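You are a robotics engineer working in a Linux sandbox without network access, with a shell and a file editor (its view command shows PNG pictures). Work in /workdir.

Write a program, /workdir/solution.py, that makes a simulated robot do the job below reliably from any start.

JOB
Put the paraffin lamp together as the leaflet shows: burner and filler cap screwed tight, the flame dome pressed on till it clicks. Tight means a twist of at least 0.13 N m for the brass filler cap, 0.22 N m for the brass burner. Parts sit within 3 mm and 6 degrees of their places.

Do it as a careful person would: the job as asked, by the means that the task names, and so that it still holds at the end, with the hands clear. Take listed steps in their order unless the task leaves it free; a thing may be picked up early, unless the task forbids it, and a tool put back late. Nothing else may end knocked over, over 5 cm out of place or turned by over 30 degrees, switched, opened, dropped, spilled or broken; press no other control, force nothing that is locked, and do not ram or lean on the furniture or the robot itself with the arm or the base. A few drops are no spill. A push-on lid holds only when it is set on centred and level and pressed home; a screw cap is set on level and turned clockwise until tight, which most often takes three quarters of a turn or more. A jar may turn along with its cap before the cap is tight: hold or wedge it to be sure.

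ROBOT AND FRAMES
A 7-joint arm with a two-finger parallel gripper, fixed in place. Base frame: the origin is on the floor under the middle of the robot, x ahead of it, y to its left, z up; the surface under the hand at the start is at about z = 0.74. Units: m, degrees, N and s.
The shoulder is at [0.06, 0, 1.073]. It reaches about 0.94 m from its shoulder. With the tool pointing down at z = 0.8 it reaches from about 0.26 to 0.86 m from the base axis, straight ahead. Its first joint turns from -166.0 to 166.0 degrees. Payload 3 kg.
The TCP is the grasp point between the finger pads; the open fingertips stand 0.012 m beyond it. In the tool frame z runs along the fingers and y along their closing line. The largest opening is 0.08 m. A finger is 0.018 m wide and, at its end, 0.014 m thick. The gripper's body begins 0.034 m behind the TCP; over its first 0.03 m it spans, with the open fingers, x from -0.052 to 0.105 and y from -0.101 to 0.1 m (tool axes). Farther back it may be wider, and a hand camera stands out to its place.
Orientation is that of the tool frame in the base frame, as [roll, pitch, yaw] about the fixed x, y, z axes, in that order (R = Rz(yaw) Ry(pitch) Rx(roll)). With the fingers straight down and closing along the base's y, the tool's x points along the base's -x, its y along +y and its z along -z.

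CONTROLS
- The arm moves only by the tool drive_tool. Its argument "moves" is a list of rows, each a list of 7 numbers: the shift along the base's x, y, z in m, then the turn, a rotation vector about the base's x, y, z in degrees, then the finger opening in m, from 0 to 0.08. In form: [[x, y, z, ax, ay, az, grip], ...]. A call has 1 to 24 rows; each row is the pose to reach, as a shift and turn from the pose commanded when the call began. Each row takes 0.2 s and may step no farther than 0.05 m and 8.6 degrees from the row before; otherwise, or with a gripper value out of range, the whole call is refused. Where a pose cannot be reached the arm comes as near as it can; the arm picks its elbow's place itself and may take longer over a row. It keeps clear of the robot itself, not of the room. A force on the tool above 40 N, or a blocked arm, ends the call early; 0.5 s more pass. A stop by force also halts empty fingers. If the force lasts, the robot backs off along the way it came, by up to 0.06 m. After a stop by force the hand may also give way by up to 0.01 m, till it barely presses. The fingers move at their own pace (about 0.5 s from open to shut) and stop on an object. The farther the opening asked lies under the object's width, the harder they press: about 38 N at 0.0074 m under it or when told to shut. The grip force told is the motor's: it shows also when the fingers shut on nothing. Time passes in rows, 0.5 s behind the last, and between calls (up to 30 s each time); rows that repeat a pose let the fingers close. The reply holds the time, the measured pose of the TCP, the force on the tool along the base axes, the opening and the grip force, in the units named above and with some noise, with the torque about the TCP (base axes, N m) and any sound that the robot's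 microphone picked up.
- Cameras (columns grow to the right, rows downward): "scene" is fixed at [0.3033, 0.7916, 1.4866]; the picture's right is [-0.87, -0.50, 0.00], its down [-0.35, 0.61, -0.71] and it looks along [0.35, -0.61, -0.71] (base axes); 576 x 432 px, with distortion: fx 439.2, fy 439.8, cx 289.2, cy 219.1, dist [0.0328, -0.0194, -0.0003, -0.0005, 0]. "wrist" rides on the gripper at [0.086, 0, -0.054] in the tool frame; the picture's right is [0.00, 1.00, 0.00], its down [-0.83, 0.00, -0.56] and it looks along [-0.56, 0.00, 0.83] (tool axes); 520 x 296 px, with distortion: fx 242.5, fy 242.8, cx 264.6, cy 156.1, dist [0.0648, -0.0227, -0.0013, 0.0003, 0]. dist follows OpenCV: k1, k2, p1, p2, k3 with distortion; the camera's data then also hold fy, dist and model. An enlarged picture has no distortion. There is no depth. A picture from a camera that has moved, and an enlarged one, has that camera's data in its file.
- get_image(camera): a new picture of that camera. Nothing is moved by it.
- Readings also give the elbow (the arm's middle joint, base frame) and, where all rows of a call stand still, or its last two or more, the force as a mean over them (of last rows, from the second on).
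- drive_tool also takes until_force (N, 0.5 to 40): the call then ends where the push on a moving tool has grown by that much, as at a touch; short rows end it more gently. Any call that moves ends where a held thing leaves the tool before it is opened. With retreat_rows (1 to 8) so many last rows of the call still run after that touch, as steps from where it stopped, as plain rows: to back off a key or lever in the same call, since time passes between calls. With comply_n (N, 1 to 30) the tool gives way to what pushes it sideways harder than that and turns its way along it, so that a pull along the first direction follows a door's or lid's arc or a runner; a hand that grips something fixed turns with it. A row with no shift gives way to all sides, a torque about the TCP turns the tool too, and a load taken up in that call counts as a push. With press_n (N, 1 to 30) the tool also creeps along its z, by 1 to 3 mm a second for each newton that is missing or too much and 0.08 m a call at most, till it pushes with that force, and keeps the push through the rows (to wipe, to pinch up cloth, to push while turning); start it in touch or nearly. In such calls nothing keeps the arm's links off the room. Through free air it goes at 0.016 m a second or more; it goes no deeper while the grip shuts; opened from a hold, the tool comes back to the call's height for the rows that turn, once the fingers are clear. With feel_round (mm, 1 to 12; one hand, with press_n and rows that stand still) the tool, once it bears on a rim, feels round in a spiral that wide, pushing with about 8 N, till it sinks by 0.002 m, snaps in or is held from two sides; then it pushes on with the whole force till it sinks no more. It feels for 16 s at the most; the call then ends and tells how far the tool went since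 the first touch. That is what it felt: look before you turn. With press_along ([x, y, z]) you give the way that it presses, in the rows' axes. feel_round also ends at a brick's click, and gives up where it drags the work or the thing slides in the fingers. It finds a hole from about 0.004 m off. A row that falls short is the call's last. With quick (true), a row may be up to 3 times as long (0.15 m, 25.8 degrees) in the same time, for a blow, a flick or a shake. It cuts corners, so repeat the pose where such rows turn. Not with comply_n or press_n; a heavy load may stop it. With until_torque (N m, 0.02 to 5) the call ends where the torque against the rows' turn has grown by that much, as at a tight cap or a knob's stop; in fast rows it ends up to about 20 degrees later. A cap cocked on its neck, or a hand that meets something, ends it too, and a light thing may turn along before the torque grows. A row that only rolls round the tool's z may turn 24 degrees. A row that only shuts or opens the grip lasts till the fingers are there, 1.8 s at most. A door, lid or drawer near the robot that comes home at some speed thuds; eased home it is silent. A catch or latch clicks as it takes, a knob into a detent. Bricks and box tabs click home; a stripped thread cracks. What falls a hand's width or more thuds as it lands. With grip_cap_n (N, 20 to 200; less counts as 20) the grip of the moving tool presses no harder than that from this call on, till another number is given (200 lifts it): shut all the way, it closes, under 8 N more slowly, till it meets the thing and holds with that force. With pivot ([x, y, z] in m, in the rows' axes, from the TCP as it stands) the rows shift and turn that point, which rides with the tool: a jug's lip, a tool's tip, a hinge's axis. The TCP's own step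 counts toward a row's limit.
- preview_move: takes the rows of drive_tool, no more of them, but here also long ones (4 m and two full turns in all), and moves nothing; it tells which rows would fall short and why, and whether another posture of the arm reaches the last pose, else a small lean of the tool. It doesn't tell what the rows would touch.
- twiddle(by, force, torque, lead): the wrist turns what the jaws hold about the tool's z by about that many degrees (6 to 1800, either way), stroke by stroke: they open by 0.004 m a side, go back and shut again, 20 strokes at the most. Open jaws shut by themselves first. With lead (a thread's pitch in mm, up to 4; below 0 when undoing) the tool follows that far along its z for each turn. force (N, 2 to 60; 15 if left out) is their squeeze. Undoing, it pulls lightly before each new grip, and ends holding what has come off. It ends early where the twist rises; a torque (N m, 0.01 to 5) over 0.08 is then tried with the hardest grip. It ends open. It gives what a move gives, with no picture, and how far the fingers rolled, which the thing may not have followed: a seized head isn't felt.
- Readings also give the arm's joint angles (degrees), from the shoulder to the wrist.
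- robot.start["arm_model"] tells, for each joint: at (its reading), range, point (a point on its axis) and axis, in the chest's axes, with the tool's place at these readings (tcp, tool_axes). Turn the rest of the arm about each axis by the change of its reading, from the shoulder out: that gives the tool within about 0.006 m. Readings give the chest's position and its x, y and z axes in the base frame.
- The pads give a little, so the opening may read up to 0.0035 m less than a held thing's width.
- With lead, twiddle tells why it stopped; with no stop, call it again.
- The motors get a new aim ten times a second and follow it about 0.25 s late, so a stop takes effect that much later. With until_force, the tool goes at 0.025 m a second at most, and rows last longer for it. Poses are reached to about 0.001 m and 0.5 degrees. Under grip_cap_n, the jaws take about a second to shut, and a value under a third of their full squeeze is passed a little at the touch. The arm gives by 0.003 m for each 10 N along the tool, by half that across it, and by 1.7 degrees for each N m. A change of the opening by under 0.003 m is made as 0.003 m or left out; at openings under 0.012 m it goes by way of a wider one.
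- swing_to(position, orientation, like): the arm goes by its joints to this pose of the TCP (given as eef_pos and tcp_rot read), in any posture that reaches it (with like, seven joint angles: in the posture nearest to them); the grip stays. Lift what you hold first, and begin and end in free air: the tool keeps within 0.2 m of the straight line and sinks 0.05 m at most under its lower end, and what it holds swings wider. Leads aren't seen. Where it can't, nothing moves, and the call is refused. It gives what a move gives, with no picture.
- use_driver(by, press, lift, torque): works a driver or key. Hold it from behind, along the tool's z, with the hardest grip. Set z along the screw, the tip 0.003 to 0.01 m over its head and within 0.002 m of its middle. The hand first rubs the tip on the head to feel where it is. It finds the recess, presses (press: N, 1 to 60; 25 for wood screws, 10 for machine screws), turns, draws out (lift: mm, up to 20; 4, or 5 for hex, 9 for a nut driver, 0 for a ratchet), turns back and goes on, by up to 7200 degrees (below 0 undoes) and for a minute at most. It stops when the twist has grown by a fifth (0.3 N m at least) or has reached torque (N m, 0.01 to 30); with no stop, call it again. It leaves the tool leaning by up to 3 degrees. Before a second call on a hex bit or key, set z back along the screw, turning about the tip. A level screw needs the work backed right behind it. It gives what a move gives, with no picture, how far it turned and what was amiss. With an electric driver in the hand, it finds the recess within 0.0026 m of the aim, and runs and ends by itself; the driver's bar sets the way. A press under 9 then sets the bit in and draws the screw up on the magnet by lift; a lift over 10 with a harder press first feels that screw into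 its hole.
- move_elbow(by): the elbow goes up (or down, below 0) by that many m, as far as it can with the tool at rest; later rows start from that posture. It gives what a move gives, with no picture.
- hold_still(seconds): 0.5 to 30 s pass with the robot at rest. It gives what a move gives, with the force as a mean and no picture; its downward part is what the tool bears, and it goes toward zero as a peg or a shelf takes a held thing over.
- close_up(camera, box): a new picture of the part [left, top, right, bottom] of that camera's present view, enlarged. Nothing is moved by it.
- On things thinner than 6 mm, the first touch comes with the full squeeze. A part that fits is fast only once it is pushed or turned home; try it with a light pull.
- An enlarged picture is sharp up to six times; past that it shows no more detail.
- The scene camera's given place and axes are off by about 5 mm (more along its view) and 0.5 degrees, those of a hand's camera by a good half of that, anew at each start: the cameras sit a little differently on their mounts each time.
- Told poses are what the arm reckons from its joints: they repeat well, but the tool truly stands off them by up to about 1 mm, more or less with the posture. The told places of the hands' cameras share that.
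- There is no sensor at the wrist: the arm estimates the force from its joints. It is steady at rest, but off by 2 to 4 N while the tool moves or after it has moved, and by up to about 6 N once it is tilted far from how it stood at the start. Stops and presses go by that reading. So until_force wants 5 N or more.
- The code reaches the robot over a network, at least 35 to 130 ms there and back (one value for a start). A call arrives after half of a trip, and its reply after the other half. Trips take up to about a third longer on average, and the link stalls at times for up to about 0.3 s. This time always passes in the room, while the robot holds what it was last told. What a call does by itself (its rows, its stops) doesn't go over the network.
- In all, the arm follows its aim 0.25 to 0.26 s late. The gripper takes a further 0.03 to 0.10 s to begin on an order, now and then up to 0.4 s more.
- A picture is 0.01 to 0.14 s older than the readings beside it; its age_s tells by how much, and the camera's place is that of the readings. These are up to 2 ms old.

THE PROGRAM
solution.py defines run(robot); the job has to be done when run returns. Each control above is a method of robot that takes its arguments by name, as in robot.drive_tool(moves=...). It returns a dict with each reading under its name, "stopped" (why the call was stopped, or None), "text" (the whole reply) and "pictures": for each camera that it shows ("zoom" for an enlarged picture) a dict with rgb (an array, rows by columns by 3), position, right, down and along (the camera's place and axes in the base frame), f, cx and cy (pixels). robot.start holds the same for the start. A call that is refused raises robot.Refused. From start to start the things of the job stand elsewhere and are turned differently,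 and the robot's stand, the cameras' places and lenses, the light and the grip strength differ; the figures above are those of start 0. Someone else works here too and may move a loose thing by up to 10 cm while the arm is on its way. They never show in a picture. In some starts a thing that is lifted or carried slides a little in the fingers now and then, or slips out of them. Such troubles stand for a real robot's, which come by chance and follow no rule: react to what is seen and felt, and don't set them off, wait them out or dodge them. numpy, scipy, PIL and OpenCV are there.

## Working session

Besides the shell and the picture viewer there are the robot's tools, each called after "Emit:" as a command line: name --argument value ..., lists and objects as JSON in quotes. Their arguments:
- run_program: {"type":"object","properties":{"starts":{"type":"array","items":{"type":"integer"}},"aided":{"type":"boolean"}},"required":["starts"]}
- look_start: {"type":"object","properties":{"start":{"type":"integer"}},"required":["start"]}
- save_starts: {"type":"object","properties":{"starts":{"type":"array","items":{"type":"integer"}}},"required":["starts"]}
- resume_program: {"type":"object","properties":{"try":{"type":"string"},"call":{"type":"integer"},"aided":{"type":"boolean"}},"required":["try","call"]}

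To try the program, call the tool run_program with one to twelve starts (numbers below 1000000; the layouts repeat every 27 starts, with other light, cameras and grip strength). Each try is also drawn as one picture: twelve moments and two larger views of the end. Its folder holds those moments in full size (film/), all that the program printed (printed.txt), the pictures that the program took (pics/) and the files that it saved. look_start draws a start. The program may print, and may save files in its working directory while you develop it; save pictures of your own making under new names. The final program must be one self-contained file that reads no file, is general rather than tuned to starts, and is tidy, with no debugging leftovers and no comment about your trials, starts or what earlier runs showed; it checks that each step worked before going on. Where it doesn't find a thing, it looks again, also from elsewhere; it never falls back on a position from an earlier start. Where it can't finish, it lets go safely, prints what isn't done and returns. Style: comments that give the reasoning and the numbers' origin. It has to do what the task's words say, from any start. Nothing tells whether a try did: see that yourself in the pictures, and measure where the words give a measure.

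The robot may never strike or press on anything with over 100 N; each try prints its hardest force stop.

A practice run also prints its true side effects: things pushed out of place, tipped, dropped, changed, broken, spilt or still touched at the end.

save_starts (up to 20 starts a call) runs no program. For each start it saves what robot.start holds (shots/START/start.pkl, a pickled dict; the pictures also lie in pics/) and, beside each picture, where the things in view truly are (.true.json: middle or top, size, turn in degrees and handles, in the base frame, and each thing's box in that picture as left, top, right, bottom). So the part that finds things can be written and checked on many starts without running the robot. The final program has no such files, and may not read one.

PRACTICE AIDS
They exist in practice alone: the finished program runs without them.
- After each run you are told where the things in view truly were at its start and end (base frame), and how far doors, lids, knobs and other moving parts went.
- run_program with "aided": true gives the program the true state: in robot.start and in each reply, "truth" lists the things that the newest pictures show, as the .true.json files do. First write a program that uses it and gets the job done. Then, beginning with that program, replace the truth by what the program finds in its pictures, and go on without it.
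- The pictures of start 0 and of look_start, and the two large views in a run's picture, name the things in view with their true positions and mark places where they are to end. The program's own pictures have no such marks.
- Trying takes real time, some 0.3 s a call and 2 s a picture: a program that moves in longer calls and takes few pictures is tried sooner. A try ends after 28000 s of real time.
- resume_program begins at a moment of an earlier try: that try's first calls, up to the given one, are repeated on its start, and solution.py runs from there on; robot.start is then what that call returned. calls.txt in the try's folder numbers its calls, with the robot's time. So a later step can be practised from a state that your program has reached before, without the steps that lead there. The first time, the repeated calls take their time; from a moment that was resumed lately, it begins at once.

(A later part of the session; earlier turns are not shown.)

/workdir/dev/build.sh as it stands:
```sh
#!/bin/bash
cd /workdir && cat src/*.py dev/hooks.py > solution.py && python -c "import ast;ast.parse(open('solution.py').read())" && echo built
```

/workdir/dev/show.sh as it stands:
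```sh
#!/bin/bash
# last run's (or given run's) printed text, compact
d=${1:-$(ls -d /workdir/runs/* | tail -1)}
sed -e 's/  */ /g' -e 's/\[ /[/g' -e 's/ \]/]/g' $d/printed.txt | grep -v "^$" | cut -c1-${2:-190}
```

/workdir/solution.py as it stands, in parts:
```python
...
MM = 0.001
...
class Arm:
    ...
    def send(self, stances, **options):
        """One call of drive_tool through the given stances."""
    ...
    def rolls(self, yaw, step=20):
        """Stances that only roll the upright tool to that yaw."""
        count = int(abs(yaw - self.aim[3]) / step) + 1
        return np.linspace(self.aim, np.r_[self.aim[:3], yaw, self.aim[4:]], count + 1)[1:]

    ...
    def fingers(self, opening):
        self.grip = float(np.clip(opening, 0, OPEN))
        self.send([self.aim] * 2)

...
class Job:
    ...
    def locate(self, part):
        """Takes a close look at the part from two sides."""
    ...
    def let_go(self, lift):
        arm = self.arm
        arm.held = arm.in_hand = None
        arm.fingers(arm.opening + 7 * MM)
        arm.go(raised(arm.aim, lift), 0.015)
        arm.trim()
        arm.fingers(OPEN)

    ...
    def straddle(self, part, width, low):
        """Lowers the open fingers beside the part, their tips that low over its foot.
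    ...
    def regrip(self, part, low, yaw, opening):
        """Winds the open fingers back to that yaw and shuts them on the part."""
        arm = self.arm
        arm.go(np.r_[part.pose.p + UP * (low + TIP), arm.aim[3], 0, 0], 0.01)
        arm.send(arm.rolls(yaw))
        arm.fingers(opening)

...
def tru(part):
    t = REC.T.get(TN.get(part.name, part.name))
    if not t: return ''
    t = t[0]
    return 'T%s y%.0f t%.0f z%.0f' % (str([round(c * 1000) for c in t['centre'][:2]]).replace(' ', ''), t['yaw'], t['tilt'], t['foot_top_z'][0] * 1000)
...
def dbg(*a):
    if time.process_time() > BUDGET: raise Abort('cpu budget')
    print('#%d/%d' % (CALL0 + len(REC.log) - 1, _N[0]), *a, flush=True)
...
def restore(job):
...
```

```bash
cd /workdir; dev/show.sh runs/034_start13 220 | grep -v " find " | sed -n '1,/== cork/p'
```

```text
#33/0 filler [551.5 252.7 820.] [227. 16.9]
#72/0 calibrated 0.89 [2.4 -1.8 2.1] [0.6 2.6 2.] [600. 238.6 737.9] [600. 238.6 817.9] [548.4 251. 817.9] T[600,239] y166 t0 z740
== red washer call 72 t=67.0
#78/4 study red washer 0.89 [830.4 204.8 738.6] moved [0.8 -2. -1.4] tilt 0.2 T[831,205] y74 t0 z740
#78/4 grasp red washer [830.2 204.7 751.6 34.9 0. -4.]
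#81/5 measure red washer [830.4 204.8 738.4] moved [-0.1 -0.1 -0.] share 0.98 T[831,205] y74 t0 z740
#84/5 touch True [0.2 0.5 2.3 0.2 -0.2 0.2]
#87/6 measure red washer [830.4 204.7 738.1] moved [-0.5 -0.4 -0.] share 0.95 T[831,205] y74 t0 z740
#88/6 gripped 26.200000000000003 0.9 [0.1 -0.4 2.5 -0.3 0.1 -0.3]
#90/7 measure red washer [830.5 204.7 738.1] moved [0.1 -0. -0.] share 0.95 T[831,205] y75 t0 z740
#90/7 in hand [0.7 -0.1 15.7] seen [-0.5 0. 0.4] [-0.1 -0.1 0.]
#93/8 held red washer [-0.6 -0. 0.4] [-0. -0.4 0.] share 0.96 was 0.95 o 26.4 [830.3 204.2] 768.0 T[831,205] y75 t0 z770
#96/9 held red washer [-0.4 -0. 0.3] [-0. -0.3 0.] share 1.00 was 0.98 o 26.4 [547.6 251.2] 856.2 T[547,252] y-172 t0 z859
#98/10 measure filler neck [548.5 251.1 817.9] moved [0.1 0.1 -0.] share 0.88 
#101/11 held red washer [-0.6 -0. 0.5] [-0. -0.4 -0.] share 1.00 was 0.97 o 26.4 [548.5 250.9] 836.3 T[548,252] y-172 t0 z839
#101/11 over [-0. -0.2 0.3 -0.1 -0.1 0.] T[548,252] y-172 t0 z839 
#102/11 down [0.4 -0.1 -0.3 -0.2 -0.1 0.] [-0.1, 0.0, 1.9] T[549,251] y-167 t14 z823
#110/15 study red washer 0.63 [548.1 250.6 827.1] moved [-0.5 -0.4 9.2] tilt 19.9 T[549,251] y-167 t14 z823
 #113 MOVED small red washer [0.549, 0.251, 0.83] t14 -> [0.55, 0.251, 0.822] t0, tcp [0.5493, 0.2509, 0.8368] t=126.5
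#113/15 pushed [0.8 -0.2 2.9 0.1 -0. 0.1] [0.6, -0.4, 5.3] T[550,251] y-167 t0 z820
#122/29 study red washer 0.54 [548.3 250.8 817.9] moved [-0.3 -0.3 0.] tilt 3.9 T[549,251] y-167 t0 z820
#122/29 grasp red washer [548.3 250.8 830.3 -2.8 -0. 0.]
#125/30 measure red washer [548.3 251.1 818.2] moved [0.4 0.2 -0.] share 0.96 T[549,251] y-167 t0 z820
#128/30 touch True [-0.1 0. 2. 0.1 0. -0.1]
#131/31 measure red washer [548.3 251. 818.] moved [-0.3 -0.1 -0.] share 0.84 T[549,251] y-167 t0 z820
#132/31 gripped 26.200000000000003 1.1 [-0. 0.1 2. 0.1 0. -0.1]
#134/32 measure red washer [548.3 251. 818.] moved [-0.1 0. -0.] share 0.92 T[550,251] y-167 t0 z820
#134/32 in hand [0.4 -0.1 14.6] seen [-0.4 0. 0.4] [-0.1 0.1 0.]
#137/33 held red washer [-0.2 0.1 0.3] [-0.4 -0.9 0.] share 1.00 was 0.71 o 26.2 [547.7 250.7] 848.3 T[549,251] y-167 t1 z850
#137/33 SLID
#140/34 held red washer [0. -0. -0.] [-0.1 -0. -0.] share 0.94 was 0.94 o 26.2 [548. 251.3] 857.1 T[548,253] y-97 t0 z859
#142/35 measure filler neck [548.2 251. 817.9] moved [-0.4 -0.1 -0.] share 0.92 
#145/36 held red washer [0.3 -0. -0.2] [-0.1 0.1 -0.] share 0.96 was 0.96 o 26.2 [548.5 251.] 836.0 T[549,252] y-97 t0 z838
#145/36 over [0.2 -0. 0.1 -0.1 -0. 0.1] T[549,252] y-97 t0 z838 
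#146/36 down [0.6 0.3 -0. -0.1 0. 0.1] [1.7, -0.4, 2.6] T[549,251] y-98 t0 z820
#155/50 study red washer 0.60 [547.4 251.4 817.8] moved [-0.7 0.4 -0.1] tilt 4.6 T[549,251] y-98 t0 z820
#158/50 pushed [0.5 0.2 2.6 -0.1 -0. 0.1] [-1.2, -1.1, 3.4] T[549,252] y-98 t0 z820
#167/54 study red washer 0.77 [547.9 251.6 817.9] moved [-0.2 0.6 -0.] tilt 2.8 T[549,252] y-99 t0 z820
== filler cap call 167 t=194.6
#173/58 study filler cap 0.86 [432.1 -96.1 739.3] moved [-2. -0.6 -0.9] tilt 0.9 T[433,-96] y43 t0 z740
#173/58 grasp filler cap [433.1 -96.1 756.6 -4.5 -0. 19.]
#176/59 measure filler cap [431.9 -96.6 738.9] moved [-0.4 -0.6 -0.] share 0.82 T[433,-96] y43 t0 z740
#181/60 measure filler cap [431.7 -96.3 738.4] moved [-0.6 0.3 -0.] share 0.70 T[433,-96] y43 t0 z740
#182/60 gripped 24.1 18.2 [0. 0.1 0.2 0.2 0.1 0.]
#184/61 measure filler cap [431.6 -96.4 738.4] moved [-0.1 -0. -0.] share 0.78 T[433,-96] y43 t0 z740
#184/61 in hand [-3.9 -0.2 17.1] seen [-1.1 0.1 1.] [-0.1 0.1 -0.]
#187/62 held filler cap [0. 0.1 0.] [-0.1 0. -0.] share 0.93 was 0.93 o 24.1 [430.6 -96.7] 768.9 T[433,-97] y43 t0 z770
#190/63 held filler cap [0.2 0.1 -0.1] [-0.1 -0.3 -0.1] share 0.95 was 0.89 o 24.1 [548.5 251.7] 856.8 T[549,254] y115 t0 z858
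#191/64 measure filler neck [548.4 250.4 817.9] moved [0.5 -1.2 0.] share 0.97 
#194/65 held filler cap [-0. 0.2 0.] [-0.3 -0.2 -0.1] share 0.93 was 0.89 o 24.1 [548.8 250.4] 835.8 T[549,253] y115 t0 z837
#194/65 over [0.4 -0.1 -0. -0.1 0.2 -0.2] T[549,253] y115 t0 z837 
#195/65 short [0.5 -0.7 9.5 -0.1 0.2 -0.3] [-0.6, -0.8, 2.1] T[549,252] y115 t0 z832
#197/66 held filler cap [0. 0.2 0.] [-0.3 0. -0.1] share 0.92 was 0.84 o 24.1 [548.8 249.8] 831.3 T[549,252] y115 t0 z832
 #198 drive_tool t=228.7 p=[0.5466, 0.2506, 0.8446] F=[0.0, 0.6, 2.0] o=0.0241 g=18.2 | the tool went since the first touch: [-0.0028, -0.0009, -0.0002] / stopped in row 4: it sank and bears again, or is held from two si
#198/66 down [-2.3 -1.6 5.3 -0.2 -0.2 -0.2] [0.0, 0.6, 2.0] T[546,251] y113 t0 z828
#207/70 study filler cap 0.71 [546.5 250.8 826.4] moved [-1.8 0.4 -0.] tilt 3.0 T[546,251] y113 t0 z828
#207/70 sweep 227.26161821768997 -82.73838178231003
#212/71 measure filler cap [545.9 251.2 826.6] moved [-0.8 0.3 -0.] share 0.85 T[546,251] y113 t0 z828
#218/71 stroke 285.0 [0.5 -0.7 1.5 0.4 0.2 -0.] [0.5, -1.2, 4.4] 18.2 T[546,251] y-171 t0 z827 T[598,241] y169 t0 z740
#223/71 stroke 285.0 [0.4 -0.8 1.5 0.2 0.1 -0.1] [-1.3, -1.7, 4.1] 18.1 T[546,251] y-96 t0 z826 T[598,241] y169 t0 z740
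#228/71 stroke 285.0 [0.5 -1.2 1.5 0. 0. 0.] [1.4, -0.3, 1.7] 17.7 T[546,251] y-20 t0 z825 T[598,241] y169 t0 z740
#233/71 stroke 285.0 [0.4 0.1 1.5 0.4 -0.1 0.2] [1.9, -1.2, 3.9] 17.8 T[546,251] y111 t0 z824 T[598,241] y169 t0 z740
== down filler cap call 234 t=298.7
#238/71 pressed [-1.9, -0.5, 8.5] -0.14 27.5
 #239 drive_tool t=303.9 p=[0.5462, 0.2509, 0.8395] F=[1.6, -0.6, 0.4] o=0.0243 g=27.1 | stopped in row 2: the torque grew by the amount asked; the commanded pose is now the measured one
#239/71 felt stopped in row 2: the torque grew by the amount asked; the commanded pose is now the measured one -1.161618217689977 [1.6, -0.6, 0.4] -0.32 T[546,251] y111 t0 z824 T[438,203] y-51 t0 z740 T[598,241] y169 t0 
#240/71 slipped [0.3 0.2 1.3 -33.4 0.1 0.1] [-0.5, 0.7, 2.5] 0.03
#240/71 tightened True T[546,251] y111 t0 z824 T[598,241] y169 t0 z740
#241/71 opened T[546,251] y111 t0 z824 T[598,241] y169 t0 z740
#250/75 study filler cap 0.74 [545.4 251.1 822.] moved [-0.5 -0.1 0.1] tilt 0.8 T[546,251] y111 t0 z824
== wick tube call 250 t=319.3
#256/79 study wick tube 0.77 [379.2 316.5 737.7] moved [-1.2 -0.1 -2.3] tilt 0.3 T[381,316] y-12 t0 z740
#256/79 grasp wick tube [379.6 316.7 796.9 34.7 0. 8.]
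#259/80 measure wick tube [379.6 316.1 737.9] moved [0.5 -0.3 -0.] share 0.74 T[381,316] y-12 t0 z740
#264/81 measure wick tube [379.6 316.1 737.7] moved [-0.2 -0.2 -0.] share 0.74 T[381,316] y-12 t0 z740
#265/81 gripped 12.1 23.8 [0.4 0.3 0. -0. -0.1 0.]
#267/82 measure wick tube [379. 316.6 737.7] moved [-0.5 0.5 -0.] share 0.70 T[380,317] y-12 t0 z740
#267/82 in hand [-6.5 0.1 59.] seen [0.2 0.4 -0.7] [-0.6 -0.7 -0.1]
#270/83 held wick tube [0.2 0. -0.3] [-0. -0.1 -0.] share 0.93 was 0.93 o 12.1 [378.4 315.5] 767.4 T[379,316] y-12 t0 z770
#273/84 held wick tube [0.1 -0.1 -0.1] [0.1 -0. 0.] share 0.91 was 0.89 o 12.1 [596.6 239.9] 856.7 T[597,242] y17 t1 z858
#275/85 measure burner neck [597.4 240.7 817.9] moved [0.6 0.8 -0.] share 0.90 
#278/86 held wick tube [0.2 -0.2 -0.2] [0.1 -0.1 0.] share 0.92 was 0.89 o 12.1 [597.4 240.9] 835.9 T[598,243] y17 t1 z838
#281/87 held wick tube [0.4 -0.5 -0.3] [0.4 0. 0.1] share 0.93 was 0.72 o 12.1 [597.6 240.7] 808.0 T[598,242] y17 t0 z810
#281/87 SLID
#284/88 held wick tube [0.1 -0. -0.] [0. 0. 0.] share 0.93 was 0.93 o 12.1 [597.7 240.3] 807.8 T[598,242] y17 t0 z809
#284/88 over [0.2 -0.3 -0. 0. -0.3 0.1] T[598,242] y17 t0 z809 
#285/88 short [0.4 -0.4 11.4 0. -0.2 -0.1] [0.4, -1.6, 0.9] T[598,242] y17 t0 z805
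#287/89 held wick tube [0.3 -0.1 -0.1] [0.1 0. 0.] share 0.95 was 0.88 o 12.1 [597.8 240.3] 803.2 T[598,242] y17 t0 z805
 #288 drive_tool t=353.9 p=[0.5985, 0.2418, 0.8511] F=[0.4, -1.6, 1.8] o=0.0121 g=24.6 | the tool went since the first touch: [-0.0003, -0.0002, -0.011] / stopped in row 4: it sank and bears again, or is held from two si
#288/89 down [0.2 -0.7 0.3 0. -0.4 -0.3] [0.4, -1.6, 1.8] T[598,242] y17 t0 z794
#297/93 study wick tube 0.72 [598.4 242.3 792.2] moved [1.1 1.6 0.4] tilt 1.1 T[598,242] y17 t0 z794
== cork washer call 297 t=364.6
```

```bash
cd /workdir; cat dev/tq.py; for d in runs/02[5-9]* runs/03*; do dev/show.sh $d 260 | grep -E " (stroke|pressed \[[-0-9.]*,|felt|slipped \[|tightened) " | awk -v d=$(basename $d) '/stroke/{last=$0; next} /pressed/{print d, last} {print d, $0}' | sed 's/stopped in row \([0-9]*\): the torque grew by the amount asked; the commanded pose is now the measured one/row\1/' ; done | grep -v "tightened" | cut -c1-230 | tail -100
```

```text
import pickle,sys
log=pickle.load(open(sys.argv[1]+'/rec.pkl','rb'))
a,b=int(sys.argv[2]),int(sys.argv[3])
for i,(n,kw,r) in enumerate(log):
    if a<=i<=b and n!='close_up':
        T={t['name']:t for t in r.get('truth',[])}
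        print(i,n,[k for k in kw if k!='moves'],r['time'],'F',r['force'],'M',r['moment'],'o',r['opening'],'g',r['gripper_force'],'yaw',r['tcp_rot'][2],[(T[k]['yaw']) for k in ('brass burner','brass filler cap','paraffin lamp tank') if k in T])
027_start12 #372/101 felt row3 -1.566860486870283 [-1.6, -1.8, 0.8] 0.02 T[579,205] y37 t0 z824 T[549,249] y-153 t0 z824 T[549,249] y-55 t0 z740
027_start5 #171/31 stroke 285.0 [-0.2 -0.3 1.5 -0.1 -0. -0.1] [1.1, 1.7, 3.4] 19.1 T[348,-335] y57 t0 z824 T[389,-301] y-141 t0 z740
027_start5 #176/31 pressed [-1.4, 1.5, 6.3] 0.06 32.0
027_start5 #177/31 felt row2 -1.0373919884890626 [1.6, 0.1, 1.3] -0.04 T[348,-335] y57 t0 z824 T[604,-566] y-74 t0 z740 T[389,-301] y-141 t0 z740
027_start5 #341/84 stroke 285.0 [-0.2 -0.2 1.5 -0.1 0. 0.] [1.1, -1.5, 2.5] 18.6 T[388,-301] y-94 t0 z824 T[388,-301] y-141 t0 z740
027_start5 #353/85 pressed [-2.0, 0.5, 9.9] -0.08 34.0
027_start5 #354/85 felt row3 -6.310904416411821 [0.8, -2.1, -0.3] -0.55 T[347,-335] y55 t0 z824 T[388,-301] y-94 t0 z824 T[388,-301] y-141 t0 z740
027_start6 #181/31 stroke 285.0 [-0.5 -0. 1.5 0.1 -0. 0.] [-2.2, 1.8, 4.3] 19.1 T[706,5] y141 t0 z824 T[705,58] y-89 t0 z740
027_start6 #186/31 pressed [-1.8, 1.7, 5.4] 0.1 27.0
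027_start6 #187/31 felt row2 -1.6864391773048766 [1.4, 1.2, 0.9] 0.03 T[706,5] y141 t0 z824 T[597,417] y-45 t0 z740 T[705,58] y-89 t0 z740
027_start6 #342/84 stroke 285.0 [-0.5 -0. 1.5 0. 0. 0.1] [-2.8, 1.3, 6.4] 18.7 T[705,58] y-50 t0 z824 T[705,58] y-89 t0 z740
027_start6 #354/85 pressed [-4.9, 1.7, 8.6] 0.11 30.7
027_start6 #355/85 felt row7 -14.737320485920684 [0.4, 3.0, 1.1] -0.05 T[706,5] y140 t0 z824 T[705,58] y-50 t0 z824 T[705,58] y-89 t0 z740
027_start7 #257/58 stroke 285.0 [-0. 0.5 1.5 0. 0.1 0.2] [-0.2, 1.0, 4.6] 17.2 T[710,71] y9 t0 z824 T[720,123] y-100 t0 z740
027_start7 #262/58 pressed [-2.0, -0.9, 3.9] 0.01 24.3
027_start7 #263/58 felt row4 -9.279425162677143 [-0.2, 1.1, 1.2] -0.06 T[711,71] y9 t0 z824 T[811,314] y-34 t0 z740 T[720,123] y-100 t0 z740
027_start7 #423/111 stroke 285.0 [-0. 0.3 1.5 -0.1 0.1 0.1] [-0.8, 0.5, 2.5] 17.7 T[720,123] y-9 t0 z824 T[720,123] y-100 t0 z740
027_start7 #435/112 pressed [-2.2, -1.7, 5.5] -0.03 26.9
027_start7 #436/112 felt row2 -0.5221389106187928 [0.1, -1.3, 1.2] -0.22 T[711,71] y9 t0 z824 T[720,123] y-10 t0 z824 T[720,123] y-100 t0 z740
029_start8 #391/118 stroke 285.0 [1. -1.1 1.5 0.3 0.1 0.1] [-3.8, -2.7, 6.3] 19.0 T[644,278] y-155 t0 z824 T[645,225] y91 t0 z740
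029_start8 #396/118 pressed [-3.2, 0.1, 4.1] -0.05 21.6
029_start8 #397/118 felt row3 -6.084243437129281 [-1.0, 0.5, 0.3] -0.29 T[644,278] y-155 t0 z824 T[671,113] y-99 t0 z740 T[645,225] y91 t0 z740
031_start10 #216/31 stroke 285.0 [0.2 -1.1 1.5 -0.2 0. 0.1] [0.5, -3.9, 4.6] 16.9 T[641,25] y84 t0 z824 T[636,78] y-84 t0 z740
031_start10 #221/31 pressed [-3.9, -1.5, 7.6] -0.03 25.9
031_start10 #222/31 felt row2 -1.9201428678082522 [0.6, -1.5, 0.9] -0.05 T[641,25] y84 t0 z824 T[644,230] y164 t0 z740 T[636,78] y-84 t0 z740
031_start10 #385/104 stroke 285.0 [0.3 -0.4 1.5 -0.1 -0.1 -0.] [1.1, -0.2, 5.1] 15.9 T[636,78] y-98 t0 z824 T[636,78] y-85 t0 z740
031_start10 #397/105 pressed [-3.5, -2.8, 3.0] -0.08 28.1
031_start10 #398/105 felt row3 -2.947597567980722 [0.9, -1.2, -0.8] -0.4 T[641,25] y84 t0 z824 T[636,78] y-98 t0 z824 T[636,78] y-85 t0 z740
031_start13 #550/84 stroke 285.0 [0.7 -1.3 1.5 0.3 0.2 0.2] [1.6, -2.4, 6.7] 17.2 T[548,251] y-4 t0 z824 T[600,239] y166 t0 z740
031_start13 #555/84 pressed [-0.6, 0.3, 3.8] -0.1 26.6
031_start13 #556/84 felt row3 -3.4156899062996544 [0.8, -1.0, -1.5] -0.27 T[548,251] y-4 t0 z824 T[438,203] y-51 t0 z740 T[600,239] y167 t0 z740
031_start13 #714/197 stroke 285.0 [0.7 0.9 1.5 -0.1 0.2 -0.1] [0.6, 0.6, 3.2] 17.8 T[600,239] y-59 t0 z828 T[600,239] y167 t0 z740
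031_start13 #727/198 pressed [0.9, 3.2, 2.9] -0.18 29.0
031_start13 #728/198 felt None -29.886750761070928 [3.5, 3.6, 2.7] -0.02 T[547,251] y-4 t0 z824 T[599,239] y-88 t0 z828 T[599,239] y167 t0 z740
031_start13 #714/197 stroke 285.0 [0.7 0.9 1.5 -0.1 0.2 -0.1] [0.6, 0.6, 3.2] 17.8 T[600,239] y-59 t0 z828 T[600,239] y167 t0 z740
031_start13 #734/198 pressed [0.4, 1.4, 3.9] -0.11 30.0
031_start13 #735/198 felt None -29.786488961018563 [2.5, 0.9, 3.4] 0.0 T[547,251] y-4 t0 z824 T[598,239] y-121 t0 z827 T[598,239] y167 t0 z740
031_start13 #714/197 stroke 285.0 [0.7 0.9 1.5 -0.1 0.2 -0.1] [0.6, 0.6, 3.2] 17.8 T[600,239] y-59 t0 z828 T[600,239] y167 t0 z740
031_start13 #741/198 pressed [-0.7, 1.2, 4.8] -0.05 30.2
031_start13 #742/198 felt None -29.88692529421766 [-1.2, 2.3, 5.3] -0.08 T[546,251] y-4 t0 z824 T[598,239] y-154 t0 z827 T[598,239] y167 t0 z740
031_start13 #772/213 stroke 277.1908240900344 [0. 0.1 1.5 -0.2 0.1 0.1] [-1.4, -0.8, 5.5] 17.6 T[598,238] y-46 t0 z824 T[598,238] y165 t0 z740
031_start13 #785/214 pressed [-3.1, -0.5, 3.8] -0.03 26.6
031_start13 #786/214 felt row2 -0.23059364370351432 [-1.9, 0.1, -0.8] -0.23 T[546,252] y-6 t0 z824 T[598,238] y-46 t0 z824 T[598,238] y165 t0 z740
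031_start14 #256/31 stroke 285.0 [-1.1 -0.3 1.5 0.5 0. -0.2] [-3.3, -2.1, 2.0] 17.6 T[407,75] y154 t0 z824 T[460,82] y-171 t0 z740
031_start14 #261/31 pressed [-5.6, -5.4, 5.4] -0.12 26.8
031_start14 #262/31 felt row3 -2.134115757126253 [-1.0, -0.4, -1.7] -0.3 T[407,75] y154 t0 z824 T[518,378] y85 t0 z740 T[460,83] y-171 t0 z740
031_start14 #426/105 stroke 285.0 [0. 0.1 1.5 -0.2 0. 0.] [-3.6, -1.0, 4.2] 15.8 T[460,83] y123 t0 z824 T[460,83] y-172 t0 z740
031_start14 #438/106 pressed [-3.4, 0.2, 8.0] 0.01 25.0
031_start14 #439/106 felt row2 -0.04690097167353002 [-1.1, 0.9, -0.7] -0.12 T[407,75] y153 t0 z824 T[460,83] y123 t0 z824 T[460,83] y-172 t0 z740
031_start8 #266/41 stroke 285.0 [0.7 -0.5 1.5 0.2 0.1 0.] [0.5, -2.5, 4.3] 20.3 T[645,279] y69 t0 z824 T[646,226] y91 t0 z740
031_start8 #271/41 pressed [-1.5, -0.5, 4.4] 0.19 21.8
031_start8 #272/41 felt row2 -1.5598980858297296 [-1.0, -0.2, 2.0] 0.01 T[645,279] y69 t0 z824 T[671,113] y-99 t0 z740 T[645,226] y91 t0 z740
031_start8 #540/115 stroke 285.0 [0.4 -1.1 1.5 0.4 0.1 -0.1] [1.6, -0.7, 4.3] 19.4 T[645,226] y39 t0 z826 T[645,226] y91 t0 z740
031_start8 #552/116 pressed [2.9, -1.4, 2.8] 0.0 24.9
031_start8 #553/116 felt None -29.97885763690236 [1.2, -0.3, 3.9] -0.02 T[644,278] y69 t0 z824 T[645,225] y9 t0 z826 T[645,225] y91 t0 z740
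031_start8 #540/115 stroke 285.0 [0.4 -1.1 1.5 0.4 0.1 -0.1] [1.6, -0.7, 4.3] 19.4 T[645,226] y39 t0 z826 T[645,226] y91 t0 z740
031_start8 #559/116 pressed [-0.1, -0.7, 5.2] -0.09 24.0
031_start8 #560/116 felt None -29.97885763690236 [3.5, -0.9, 2.5] -0.11 T[643,278] y69 t0 z824 T[644,225] y-24 t0 z826 T[644,225] y91 t0 z740
031_start8 #540/115 stroke 285.0 [0.4 -1.1 1.5 0.4 0.1 -0.1] [1.6, -0.7, 4.3] 19.4 T[645,226] y39 t0 z826 T[645,226] y91 t0 z740
031_start8 #566/116 pressed [-1.9, -3.6, 5.4] 0.04 23.8
031_start8 #567/116 felt None -30.07903217031491 [-2.1, -3.7, 4.8] -0.07 T[643,278] y69 t0 z824 T[643,225] y-57 t0 z826 T[643,225] y91 t0 z740
031_start8 #592/121 stroke 298.3702208742144 [-0. -0.2 1.5 -0.1 -0. 0.] [-1.7, -0.5, 5.3] 19.8 T[643,225] y-62 t0 z824 T[643,225] y89 t0 z740
031_start8 #604/122 pressed [-3.6, -1.4, 5.6] -0.03 21.9
031_start8 #605/122 felt row2 -0.4488418366847924 [-1.9, -0.7, -0.2] 0.15 T[644,278] y67 t0 z824 T[643,225] y-62 t0 z824 T[643,225] y89 t0 z740
033_start15 #343/88 stroke 285.0 [0.6 0.3 1.5 0. 0. 0.] [-1.9, 1.9, 3.5] 18.8 T[693,224] y-168 t0 z824 T[728,184] y131 t0 z740
033_start15 #348/88 pressed [-3.1, -0.2, 3.6] -0.05 32.3
033_start15 #349/88 felt row3 -4.6955301667767415 [0.0, 2.9, -2.2] -0.16 T[693,224] y-168 t0 z824 T[417,306] y105 t0 z740 T[728,184] y131 t0 z740
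033_start16 #289/83 stroke 285.0 [0.8 0.2 1.5 0.1 -0.1 -0.] [-0.1, 1.7, 1.7] 16.1 T[788,127] y-79 t0 z824 T[744,98] y34 t0 z740
033_start16 #294/83 pressed [-4.6, -0.3, 6.0] 0.0 22.6
033_start16 #295/83 felt row3 -2.6681093581329662 [-2.7, 0.3, 1.1] 0.04 T[788,127] y-77 t0 z824 T[649,404] y0 t0 z740 T[744,98] y34 t0 z740
033_start18 #290/83 stroke 285.0 [-1. -0.8 1.5 0.3 -0.3 -0.1] [-4.5, -2.8, 4.2] 15.0 T[686,184] y-12 t0 z824 T[738,192] y-171 t0 z740
033_start18 #295/83 pressed [-6.6, -2.6, 5.5] -0.22 24.7
033_start18 #296/83 felt row3 -3.328169857516947 [1.0, -0.6, 0.5] -0.4 T[686,184] y-12 t0 z824 T[494,306] y-37 t0 z740 T[738,192] y-171 t0 z740
033_start18 #632/206 stroke 285.0 [-0.7 -0.4 1.5 0.1 -0. 0.] [-2.2, -2.2, 1.1] 17.0 T[738,192] y-1 t0 z824 T[738,192] y-172 t0 z740
033_start18 #644/207 pressed [-0.6, -1.6, 4.2] -0.11 27.2
033_start18 #645/207 felt row5 -7.282074309071625 [-0.4, -0.9, 0.9] -0.17 T[686,184] y-12 t0 z824 T[738,192] y-2 t0 z824 T[738,192] y-172 t0 z740
034_start10 #172/31 stroke 285.0 [0.6 -0.2 1.5 -0.1 -0.1 -0.] [-3.1, -0.8, 2.5] 17.7 T[641,25] y98 t0 z824 T[636,78] y-84 t0 z740
034_start10 #177/31 pressed [-2.6, -0.6, 4.4] 0.13 23.7
034_start10 #178/31 felt row2 -1.452113694586302 [1.4, -0.2, 0.8] -0.2 T[641,25] y98 t0 z824 T[644,230] y164 t0 z740 T[636,78] y-84 t0 z740
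034_start10 #336/84 stroke 285.0 [0.3 0.4 1.5 -0.1 -0.1 0.1] [0.0, -1.6, 3.0] 15.3 T[636,78] y-90 t0 z824 T[636,78] y-84 t0 z740
034_start10 #348/85 pressed [-2.0, 0.4, 7.0] 0.0 24.0
034_start10 #349/85 felt row3 -4.202993916092325 [0.0, -0.6, 1.4] -0.1 T[641,25] y97 t0 z824 T[636,78] y-92 t0 z824 T[636,78] y-84 t0 z740
034_start11 #284/41 stroke 285.0 [0.2 0.2 1.5 0.3 0.2 -0.3] [-1.4, 0.7, 3.1] 17.4 T[756,78] y-177 t0 z824 T[753,131] y-86 t0 z740
034_start11 #289/41 pressed [-2.9, 0.3, 6.8] -0.01 36.0
034_start11 #290/41 felt row2 -1.0616003754452095 [0.3, -0.8, 0.5] -0.35 T[756,78] y-174 t0 z824 T[623,34] y-58 t0 z740 T[753,131] y-86 t0 z740
034_start11 #450/94 stroke 285.0 [0.5 -0. 1.5 0.2 -0. -0.1] [-3.6, 0.5, 4.8] 20.6 T[753,130] y-74 t0 z824 T[753,130] y-86 t0 z740
034_start11 #462/95 pressed [-3.3, 0.7, 3.2] -0.12 40.1
034_start11 #463/95 felt row6 -10.258620681448896 [-0.6, 1.2, 0.6] -0.41 T[757,77] y-177 t0 z824 T[753,130] y-75 t0 z824 T[753,130] y-86 t0 z740
034_start13 #233/71 stroke 285.0 [0.4 0.1 1.5 0.4 -0.1 0.2] [1.9, -1.2, 3.9] 17.8 T[546,251] y111 t0 z824 T[598,241] y169 t0 z740
034_start13 #238/71 pressed [-1.9, -0.5, 8.5] -0.14 27.5
034_start13 #239/71 felt row2 -1.161618217689977 [1.6, -0.6, 0.4] -0.32 T[546,251] y111 t0 z824 T[438,203] y-51 t0 z740 T[598,241] y169 t0 z740
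034_start13 #402/126 stroke 285.0 [0.7 0.3 1.5 0.3 0.1 -0.1] [1.6, 1.2, 2.9] 17.5 T[598,241] y-34 t0 z824 T[598,241] y169 t0 z740
034_start13 #414/127 pressed [-2.9, -0.1, 7.3] -0.32 27.8
034_start13 #415/127 felt row2 -1.2994009950891012 [0.3, 0.1, 1.7] -0.37 T[546,251] y111 t0 z824 T[598,241] y-34 t0 z824 T[598,241] y169 t0 z740
034_start9 #175/31 stroke 285.0 [-0.3 -0.4 1.5 0.1 -0. 0.1] [-0.5, -0.5, 5.3] 20.2 T[698,93] y109 t0 z824 T[695,146] y-87 t0 z740
034_start9 #180/31 pressed [1.2, -0.2, 6.3] -0.05 22.2
034_start9 #181/31 felt row2 -1.1753559875976265 [3.4, 0.1, 1.4] 0.02 T[698,93] y109 t0 z824 T[655,413] y-169 t0 z740 T[695,146] y-87 t0 z740
034_start9 #339/84 stroke 285.0 [0.1 -0.7 1.5 -0.2 0.1 0.] [0.4, -1.3, 3.8] 20.4 T[695,146] y116 t0 z824 T[695,146] y-87 t0 z740
034_start9 #351/85 pressed [-2.9, 0.9, 5.9] -0.04 22.6
034_start9 #352/85 felt row3 -2.5917857199565475 [2.6, 1.9, 0.7] -0.41 T[698,93] y108 t0 z824 T[695,146] y115 t0 z824 T[695,146] y-87 t0 z740
```

```bash
cd /workdir; cat dev/exp.py | head -60; python - <<'EOF'
import pickle
log=pickle.load(open('/workdir/runs/034_start11/rec.pkl','rb'))
print(log[463][2]['text']); print([t for t in log[463][2]['truth'] if 'burner' in t['name']])
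print(log[462][2]['text'])
EOF
grep "^==" runs/034_start11/printed.txt
```

```text
def _exp(self):
    restore(self)
    arm, kit = self.arm, self.kit; part = kit.cap
    T = lambda: (tru(part), tru(kit.tank))
    y0 = arm.aim[3] + 100
    for low, press in ((6, 0), (6, 2.5), (3, 0), (6, 5)):
        for t in (0.13, 0.16, 0.19, 0.22):
            self.regrip(part, low * MM, y0, 0.015)
            arm.send([raised(arm.aim, -press * MM)]); a = arm.aim; f = arm.reply['force']; m0 = arm.reply['moment'][2]
            r = arm.send(arm.rolls(y0 - 12, 1.5), until_torque=t)
            ang = y0 - arm.stance[3]
            ms = []
            for k in range(3):
                y = arm.aim[3]
                ms.append(arm.send([np.r_[a[:3], y - d, a[4:]] for d in (3, 6, 9, 12)])['moment'][2])
            dbg('firm', low, press, t, bool(r['stopped']), '%.1f' % ang, 'F', f[2], arm.reply['force'][2], 'M', m0, ms, '%.3f' % np.mean(ms), r['gripper_force'], *T())
            arm.fingers(0.033)
    self.let_go(0.055)
Job.assemble = _exp
time: 539.2
eef_pos: [0.7532, 0.1296, 0.8403]
tcp_rot: [-180.0, 0.2, -119.7]
force: [-0.6, 1.2, 0.6]
moment: [0.0, -0.34, -0.41]
opening: 0.0404
gripper_force: 36.1
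joint angles: [10.4, 43.5, 0.1, 88.9, 0.1, 47.5, -49.8]
elbow: [0.3331, 0.0499, 1.2449]
joints allow a turn about the tool's z of: [190.0, -180.0]
chest position: [0.0, 0.0002, 1.0731]
chest axes: [[1.0, 0.0, 0.0], [0.0, 1.0, 0.0], [0.0, 0.0, 1.0]]
stopped in row 6: the torque grew by the amount asked; the commanded pose is now the measured one
[{'name': 'brass burner', 'centre': [0.753, 0.13, 0.841], 'size': [0.042, 0.042, 0.034], 'yaw': -75.0, 'tilt': 0, 'foot_top_z': [0.824, 0.858]}]
time: 537.2
eef_pos: [0.7532, 0.1295, 0.8408]
tcp_rot: [-180.0, 0.1, -109.7]
force: [-3.3, 0.7, 3.2]
moment: [-0.02, -0.5, -0.12]
opening: 0.0414
gripper_force: 40.1
joint angles: [9.1, 43.6, 1.8, 88.8, -1.5, 47.6, -58.9]
elbow: [0.334, 0.0458, 1.245]
joints allow a turn about the tool's z of: [200.0, -170.0]
chest position: [-0.0002, 0.0002, 1.0731]
chest axes: [[1.0, 0.0, 0.0002], [0.0, 1.0, 0.0], [-0.0002, 0.0, 1.0]]
== red washer  call 72  t=68.0
== filler cap  call 216  t=209.3
== down filler cap  call 285  t=308.3
== wick tube  call 301  t=329.9
== cork washer  call 343  t=374.9
== burner  call 385  t=419.6
== down burner  call 451  t=517.0
== shade ring  call 474  t=553.5
== chimney holder  call 514  t=594.9
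== flame dome  call 555  t=642.1
== glass chimney  call 607  t=706.4
== shade  call 643  t=747.0
```

```bash
cd /workdir; cat > dev/exp.py <<'EOF'
def _exp(self):
    restore(self)
    arm, kit = self.arm, self.kit; part = kit.burner
    T = lambda: (tru(part), tru(kit.tank))
    start, end = self.straddle(part, 0.042, 0.006)
    y0 = end + 50
    for sign in (-1, 1):
        for t in (0.15, 0.2, 0.25, 0.3, 0.35, 0.4, 0.5):
            self.regrip(part, 6 * MM, y0, 0.032)
            f = arm.reply['force']; m0 = arm.reply['moment'][2]; before = T()
            r = arm.send(arm.rolls(y0 + sign * 8, 1), until_torque=t)
            ms = [r['moment'][2]] + [arm.send([arm.aim] * 2)['moment'][2] for _ in range(3)]
            dbg('burner', sign, t, r['stopped'] and r['stopped'][:18], '%.1f' % (arm.stance[3] - y0), 'F', f[2], r['force'][2], 'M', m0, ms, r['gripper_force'], before, T())
            arm.fingers(0.05)
    self.let_go(0.055)
    part = kit.cap
    self.locate(part)
    start, end = self.straddle(part, 0.025, 0.006)
    y0 = (start + end) / 2
    for t in (0.06, 0.09, 0.12, 0.15, 0.18, 0.22, 0.26, 0.3):
        self.regrip(part, 6 * MM, y0, 0.015)
        f = arm.reply['force']; m0 = arm.reply['moment'][2]; before = T()
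        r = arm.send(arm.rolls(y0 + 8, 1), until_torque=t)
        ms = [r['moment'][2]] + [arm.send([arm.aim] * 2)['moment'][2] for _ in range(3)]
        dbg('cap', t, r['stopped'] and r['stopped'][:18], '%.1f' % (arm.stance[3] - y0), 'F', f[2], r['force'][2], 'M', m0, ms, r['gripper_force'], before, T())
        arm.fingers(0.033)
    self.let_go(0.055)
Job.assemble = _exp
EOF
dev/build.sh; cat dev/exp.py >> solution.py; echo /workdir/runs/034_start11/ck_shade_ring.pkl > dev/resume.txt
```

```text
built
```

Emit:
resume_program --try "034_start11" --call 474 --aided true

```text
start 11: the program ran to its end; ended at 710 s after 132 calls; force stops 0; side effects: none; picture: runs/035_start11/film.png
truly, at the start (base frame, m): paraffin lamp tank middle [0.753, 0.131, 0.787], turned -86.0 degrees; small red washer middle [0.703, -0.002, 0.742], turned 18.0 degrees; wick tube middle [0.699, 0.491, 0.777], turned -140.0 degrees; cork washer middle [0.52, -0.038, 0.756], turned -92.0 degrees; shade ring middle [0.885, -0.095, 0.747], turned 168.0 degrees; chimney holder middle [0.769, 0.428, 0.748], turned -159.0 degrees; glass chimney middle [0.758, 0.339, 0.81], turned -92.0 degrees; lamp shade middle [0.62, -0.295, 0.789], turned 95.0 degrees; brass filler cap middle [0.529, -0.178, 0.748], turned 102.0 degrees; brass burner middle [0.623, 0.034, 0.757], turned -58.0 degrees; steel flame dome middle [0.674, 0.388, 0.751], turned 176.0 degrees; washer board middle [0.519, -0.063, 0.747], turned -92.0 degrees
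truly, at the end (base frame, m): paraffin lamp tank middle [0.752, 0.13, 0.787], turned -96.0 degrees; small red washer middle [0.746, 0.077, 0.822], turned 16.0 degrees; wick tube middle [0.751, 0.129, 0.831], turned -129.0 degrees; cork washer middle [0.752, 0.129, 0.822], turned -66.0 degrees; shade ring middle [0.885, -0.095, 0.747], turned 168.0 degrees; chimney holder middle [0.769, 0.428, 0.748], turned -159.0 degrees; glass chimney middle [0.758, 0.339, 0.81], turned -92.0 degrees; lamp shade middle [0.681, -0.265, 0.789], turned 101.0 degrees; brass filler cap middle [0.746, 0.077, 0.832], turned 172.0 degrees; brass burner middle [0.752, 0.13, 0.841], turned -87.0 degrees; steel flame dome middle [0.674, 0.388, 0.751], turned 176.0 degrees; wick block middle [0.63, 0.25, 0.763], turned -90.0 degrees
```

```bash
cd /workdir; dev/show.sh runs/035_start11 260 | grep -E "/[0-9]+ (burner|cap) "
```

```text
#488/1 burner -1 0.15 stopped in row 7: -5.1 F -0.4 -0.4 M -0.07 [0.05, 0.02, 0.16, 0.1] 35.1 ('T[752,129] y-90 t0 z824', 'T[752,129] y-97 t0 z740') ('T[752,129] y-90 t0 z824', 'T[752,129] y-97 t0 z740')
#496/1 burner -1 0.2 stopped in row 4: -2.6 F -0.4 1.0 M -0.28 [-0.16, -0.17, -0.3, -0.24] 34.0 ('T[752,129] y-90 t0 z824', 'T[752,129] y-97 t0 z740') ('T[752,129] y-90 t0 z824', 'T[752,129] y-97 t0 z740')
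#504/1 burner -1 0.25 stopped in row 8: -4.8 F -1.0 2.7 M -0.2 [0.07, -0.06, 0.07, -0.18] 35.9 ('T[752,129] y-90 t0 z824', 'T[752,129] y-97 t0 z740') ('T[752,130] y-89 t0 z824', 'T[752,130] y-97 t0 z740')
#512/1 burner -1 0.3 stopped in row 8: -4.8 F -1.6 -1.6 M 0.04 [-0.18, 0.08, -0.06, -0.15] 32.9 ('T[752,130] y-89 t0 z824', 'T[752,130] y-97 t0 z740') ('T[752,130] y-89 t0 z824', 'T[752,130] y-97 t0 z740')
#520/1 burner -1 0.35 stopped in row 9: -4.9 F -0.2 0.6 M -0.06 [-0.39, -0.27, -0.17, -0.08] 33.0 ('T[752,130] y-89 t0 z824', 'T[752,130] y-97 t0 z740') ('T[752,130] y-89 t0 z824', 'T[752,130] y-97 t0 z740')
#528/1 burner -1 0.4 stopped in row 9: -4.8 F 0.0 -1.6 M -0.26 [-0.26, -0.17, -0.12, 0.09] 32.8 ('T[752,130] y-89 t0 z824', 'T[752,130] y-97 t0 z740') ('T[752,130] y-89 t0 z824', 'T[752,130] y-97 t0 z740')
#536/1 burner -1 0.5 stopped in row 8: -4.8 F 0.3 1.7 M -0.24 [0.11, 0.16, -0.24, 0.23] 32.8 ('T[752,130] y-89 t0 z824', 'T[752,130] y-97 t0 z740') ('T[752,130] y-89 t0 z824', 'T[752,130] y-97 t0 z740')
#544/1 burner 1 0.15 stopped in row 2: -0.4 F -0.2 -1.3 M -0.04 [-0.18, -0.29, -0.24, -0.34] 35.5 ('T[752,130] y-89 t0 z824', 'T[752,130] y-97 t0 z740') ('T[752,130] y-89 t0 z824', 'T[752,130] y-97 t0 z740')
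#552/1 burner 1 0.2 stopped in row 3: -0.4 F -2.7 -2.2 M -0.31 [-0.26, -0.26, -0.24, -0.23] 36.8 ('T[752,130] y-89 t0 z824', 'T[752,130] y-97 t0 z740') ('T[752,130] y-89 t0 z824', 'T[752,130] y-97 t0 z740')
#560/1 burner 1 0.25 stopped in row 3: -0.4 F -2.4 -0.9 M -0.22 [-0.2, -0.33, -0.26, -0.22] 37.3 ('T[752,130] y-89 t0 z824', 'T[752,130] y-97 t0 z740') ('T[752,130] y-89 t0 z824', 'T[752,130] y-97 t0 z740')
#568/1 burner 1 0.3 stopped in row 2: -0.4 F -2.4 -2.9 M -0.23 [-0.27, -0.23, -0.36, -0.34] 37.1 ('T[752,130] y-89 t0 z824', 'T[752,130] y-97 t0 z740') ('T[752,130] y-88 t0 z824', 'T[752,130] y-97 t0 z740')
#576/1 burner 1 0.35 stopped in row 2: -0.4 F -1.4 -1.4 M -0.19 [-0.16, -0.11, -0.33, -0.24] 36.3 ('T[752,130] y-88 t0 z824', 'T[752,130] y-97 t0 z740') ('T[752,130] y-88 t0 z824', 'T[752,130] y-97 t0 z740')
#584/1 burner 1 0.4 stopped in row 3: -0.4 F -1.9 0.4 M -0.12 [-0.03, -0.3, -0.32, -0.25] 36.7 ('T[752,130] y-88 t0 z824', 'T[752,130] y-97 t0 z740') ('T[752,130] y-87 t0 z824', 'T[752,130] y-97 t0 z740')
#592/1 burner 1 0.5 stopped in row 3: 0.2 F 0.9 0.2 M -0.11 [-0.31, -0.2, -0.32, -0.4] 37.9 ('T[752,130] y-87 t0 z824', 'T[752,130] y-97 t0 z740') ('T[752,130] y-87 t0 z824', 'T[752,130] y-96 t0 z740')
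```

```bash
cd /workdir; dev/show.sh runs/035_start11 260 | tail -12; cat > dev/exp.py <<'EOF'
def _exp(self):
    restore(self)
    arm, kit = self.arm, self.kit; part = kit.burner
    T = lambda: (tru(part), tru(kit.tank))
    start, end = self.straddle(part, 0.042, 0.006)
    y0 = end + 50
    for opening in (0.05, 0.032):
        self.regrip(part, 6 * MM, y0, opening)
        a = arm.aim
        for d in list(range(0, -21, -2)) + list(range(-18, 5, 2)):
            r = arm.send([np.r_[a[:3], (arm.aim[3] + y0 + d) / 2, a[4:]], np.r_[a[:3], y0 + d, a[4:]]])
            y = arm.stance[3] - y0
            ms = [r['moment'][2]] + [arm.send([arm.aim])['moment'][2] for _ in range(2)]
            dbg('burner', opening, d, '%.1f %.1f' % (y, arm.stance[3] - y0), 'F', r['force'], 'M', ms, r['gripper_force'], T())
    self.let_go(0.055)
Job.assemble = _exp
EOF
dev/build.sh; cat dev/exp.py >> solution.py
```

```text
 #91 drive_tool t=663.6 p=[0.752, 0.1291, 0.8414] F=[-1.9, -0.1, -2.9] o=0.0408 g=37.1 | stopped in row 2: the torque grew by the amount asked; the commanded pose is now the measured one
#568/1 burner 1 0.3 stopped in row 2: -0.4 F -2.4 -2.9 M -0.23 [-0.27, -0.23, -0.36, -0.34] 37.1 ('T[752,130] y-89 t0 z824', 'T[752,130] y-97 t0 z740') ('T[752,130] y-88 t0 z824', 'T[752,130] y-97 t0 z740')
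 #99 drive_tool t=671.8 p=[0.752, 0.1291, 0.8413] F=[-1.3, 1.0, -1.4] o=0.0408 g=36.3 | stopped in row 2: the torque grew by the amount asked; the commanded pose is now the measured one
#576/1 burner 1 0.35 stopped in row 2: -0.4 F -1.4 -1.4 M -0.19 [-0.16, -0.11, -0.33, -0.24] 36.3 ('T[752,130] y-88 t0 z824', 'T[752,130] y-97 t0 z740') ('T[752,130] y-88 t0 z824', 'T[752,130] y-97 t0 z740')
 #107 drive_tool t=680.0 p=[0.7519, 0.1291, 0.8415] F=[-0.9, 1.6, 0.4] o=0.0408 g=36.7 | stopped in row 3: the torque grew by the amount asked; the commanded pose is now the measured one
#584/1 burner 1 0.4 stopped in row 3: -0.4 F -1.9 0.4 M -0.12 [-0.03, -0.3, -0.32, -0.25] 36.7 ('T[752,130] y-88 t0 z824', 'T[752,130] y-97 t0 z740') ('T[752,130] y-87 t0 z824', 'T[752,130] y-97 t0 z740')
 #115 drive_tool t=688.1 p=[0.7519, 0.1291, 0.8415] F=[0.5, 2.3, 0.2] o=0.0408 g=37.9 | stopped in row 3: the torque grew by the amount asked; the commanded pose is now the measured one
#592/1 burner 1 0.5 stopped in row 3: 0.2 F 0.9 0.2 M -0.11 [-0.31, -0.2, -0.32, -0.4] 37.9 ('T[752,130] y-87 t0 z824', 'T[752,130] y-97 t0 z740') ('T[752,130] y-87 t0 z824', 'T[752,130] y-96 t0 z740')
#602/5 study filler cap 0.82 [745.4 76.3 823.7] moved [-10.2 0.8 0.3] tilt 0.6 T[746,77] y172 t0 z824
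Stopped: the hand has no room to turn the filler cap. Not done: shade ring, chimney holder, flame dome, glass chimney, shade.
real 241 s, cpu 2 s {'drive_tool': (125, 234), 'close_up': (6, 2), 'drive_tool/until_force': (1, 3)}
real peak MB 171
built
```

Emit:
resume_program --try "034_start11" --call 474 --aided true

```text
start 11: the program ran to its end; ended at 702 s after 158 calls; force stops 0; side effects: none; picture: runs/036_start11/film.png
truly, at the start (base frame, m): paraffin lamp tank middle [0.753, 0.131, 0.787], turned -86.0 degrees; small red washer middle [0.703, -0.002, 0.742], turned 18.0 degrees; wick tube middle [0.699, 0.491, 0.777], turned -140.0 degrees; cork washer middle [0.52, -0.038, 0.756], turned -92.0 degrees; shade ring middle [0.885, -0.095, 0.747], turned 168.0 degrees; chimney holder middle [0.769, 0.428, 0.748], turned -159.0 degrees; glass chimney middle [0.758, 0.339, 0.81], turned -92.0 degrees; lamp shade middle [0.62, -0.295, 0.789], turned 95.0 degrees; brass filler cap middle [0.529, -0.178, 0.748], turned 102.0 degrees; brass burner middle [0.623, 0.034, 0.757], turned -58.0 degrees; steel flame dome middle [0.674, 0.388, 0.751], turned 176.0 degrees; washer board middle [0.519, -0.063, 0.747], turned -92.0 degrees
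truly, at the end (base frame, m): paraffin lamp tank middle [0.752, 0.128, 0.787], turned -95.0 degrees; small red washer middle [0.747, 0.076, 0.822], turned 17.0 degrees; wick tube middle [0.751, 0.128, 0.831], turned -127.0 degrees; cork washer middle [0.752, 0.128, 0.822], turned -65.0 degrees; shade ring middle [0.885, -0.095, 0.747], turned 168.0 degrees; chimney holder middle [0.769, 0.428, 0.748], turned -159.0 degrees; glass chimney middle [0.758, 0.339, 0.81], turned -92.0 degrees; lamp shade middle [0.681, -0.265, 0.789], turned 101.0 degrees; brass filler cap middle [0.747, 0.076, 0.832], turned 174.0 degrees; brass burner middle [0.752, 0.128, 0.841], turned -86.0 degrees; steel flame dome middle [0.674, 0.388, 0.751], turned 176.0 degrees; wick block middle [0.63, 0.25, 0.763], turned -90.0 degrees
```

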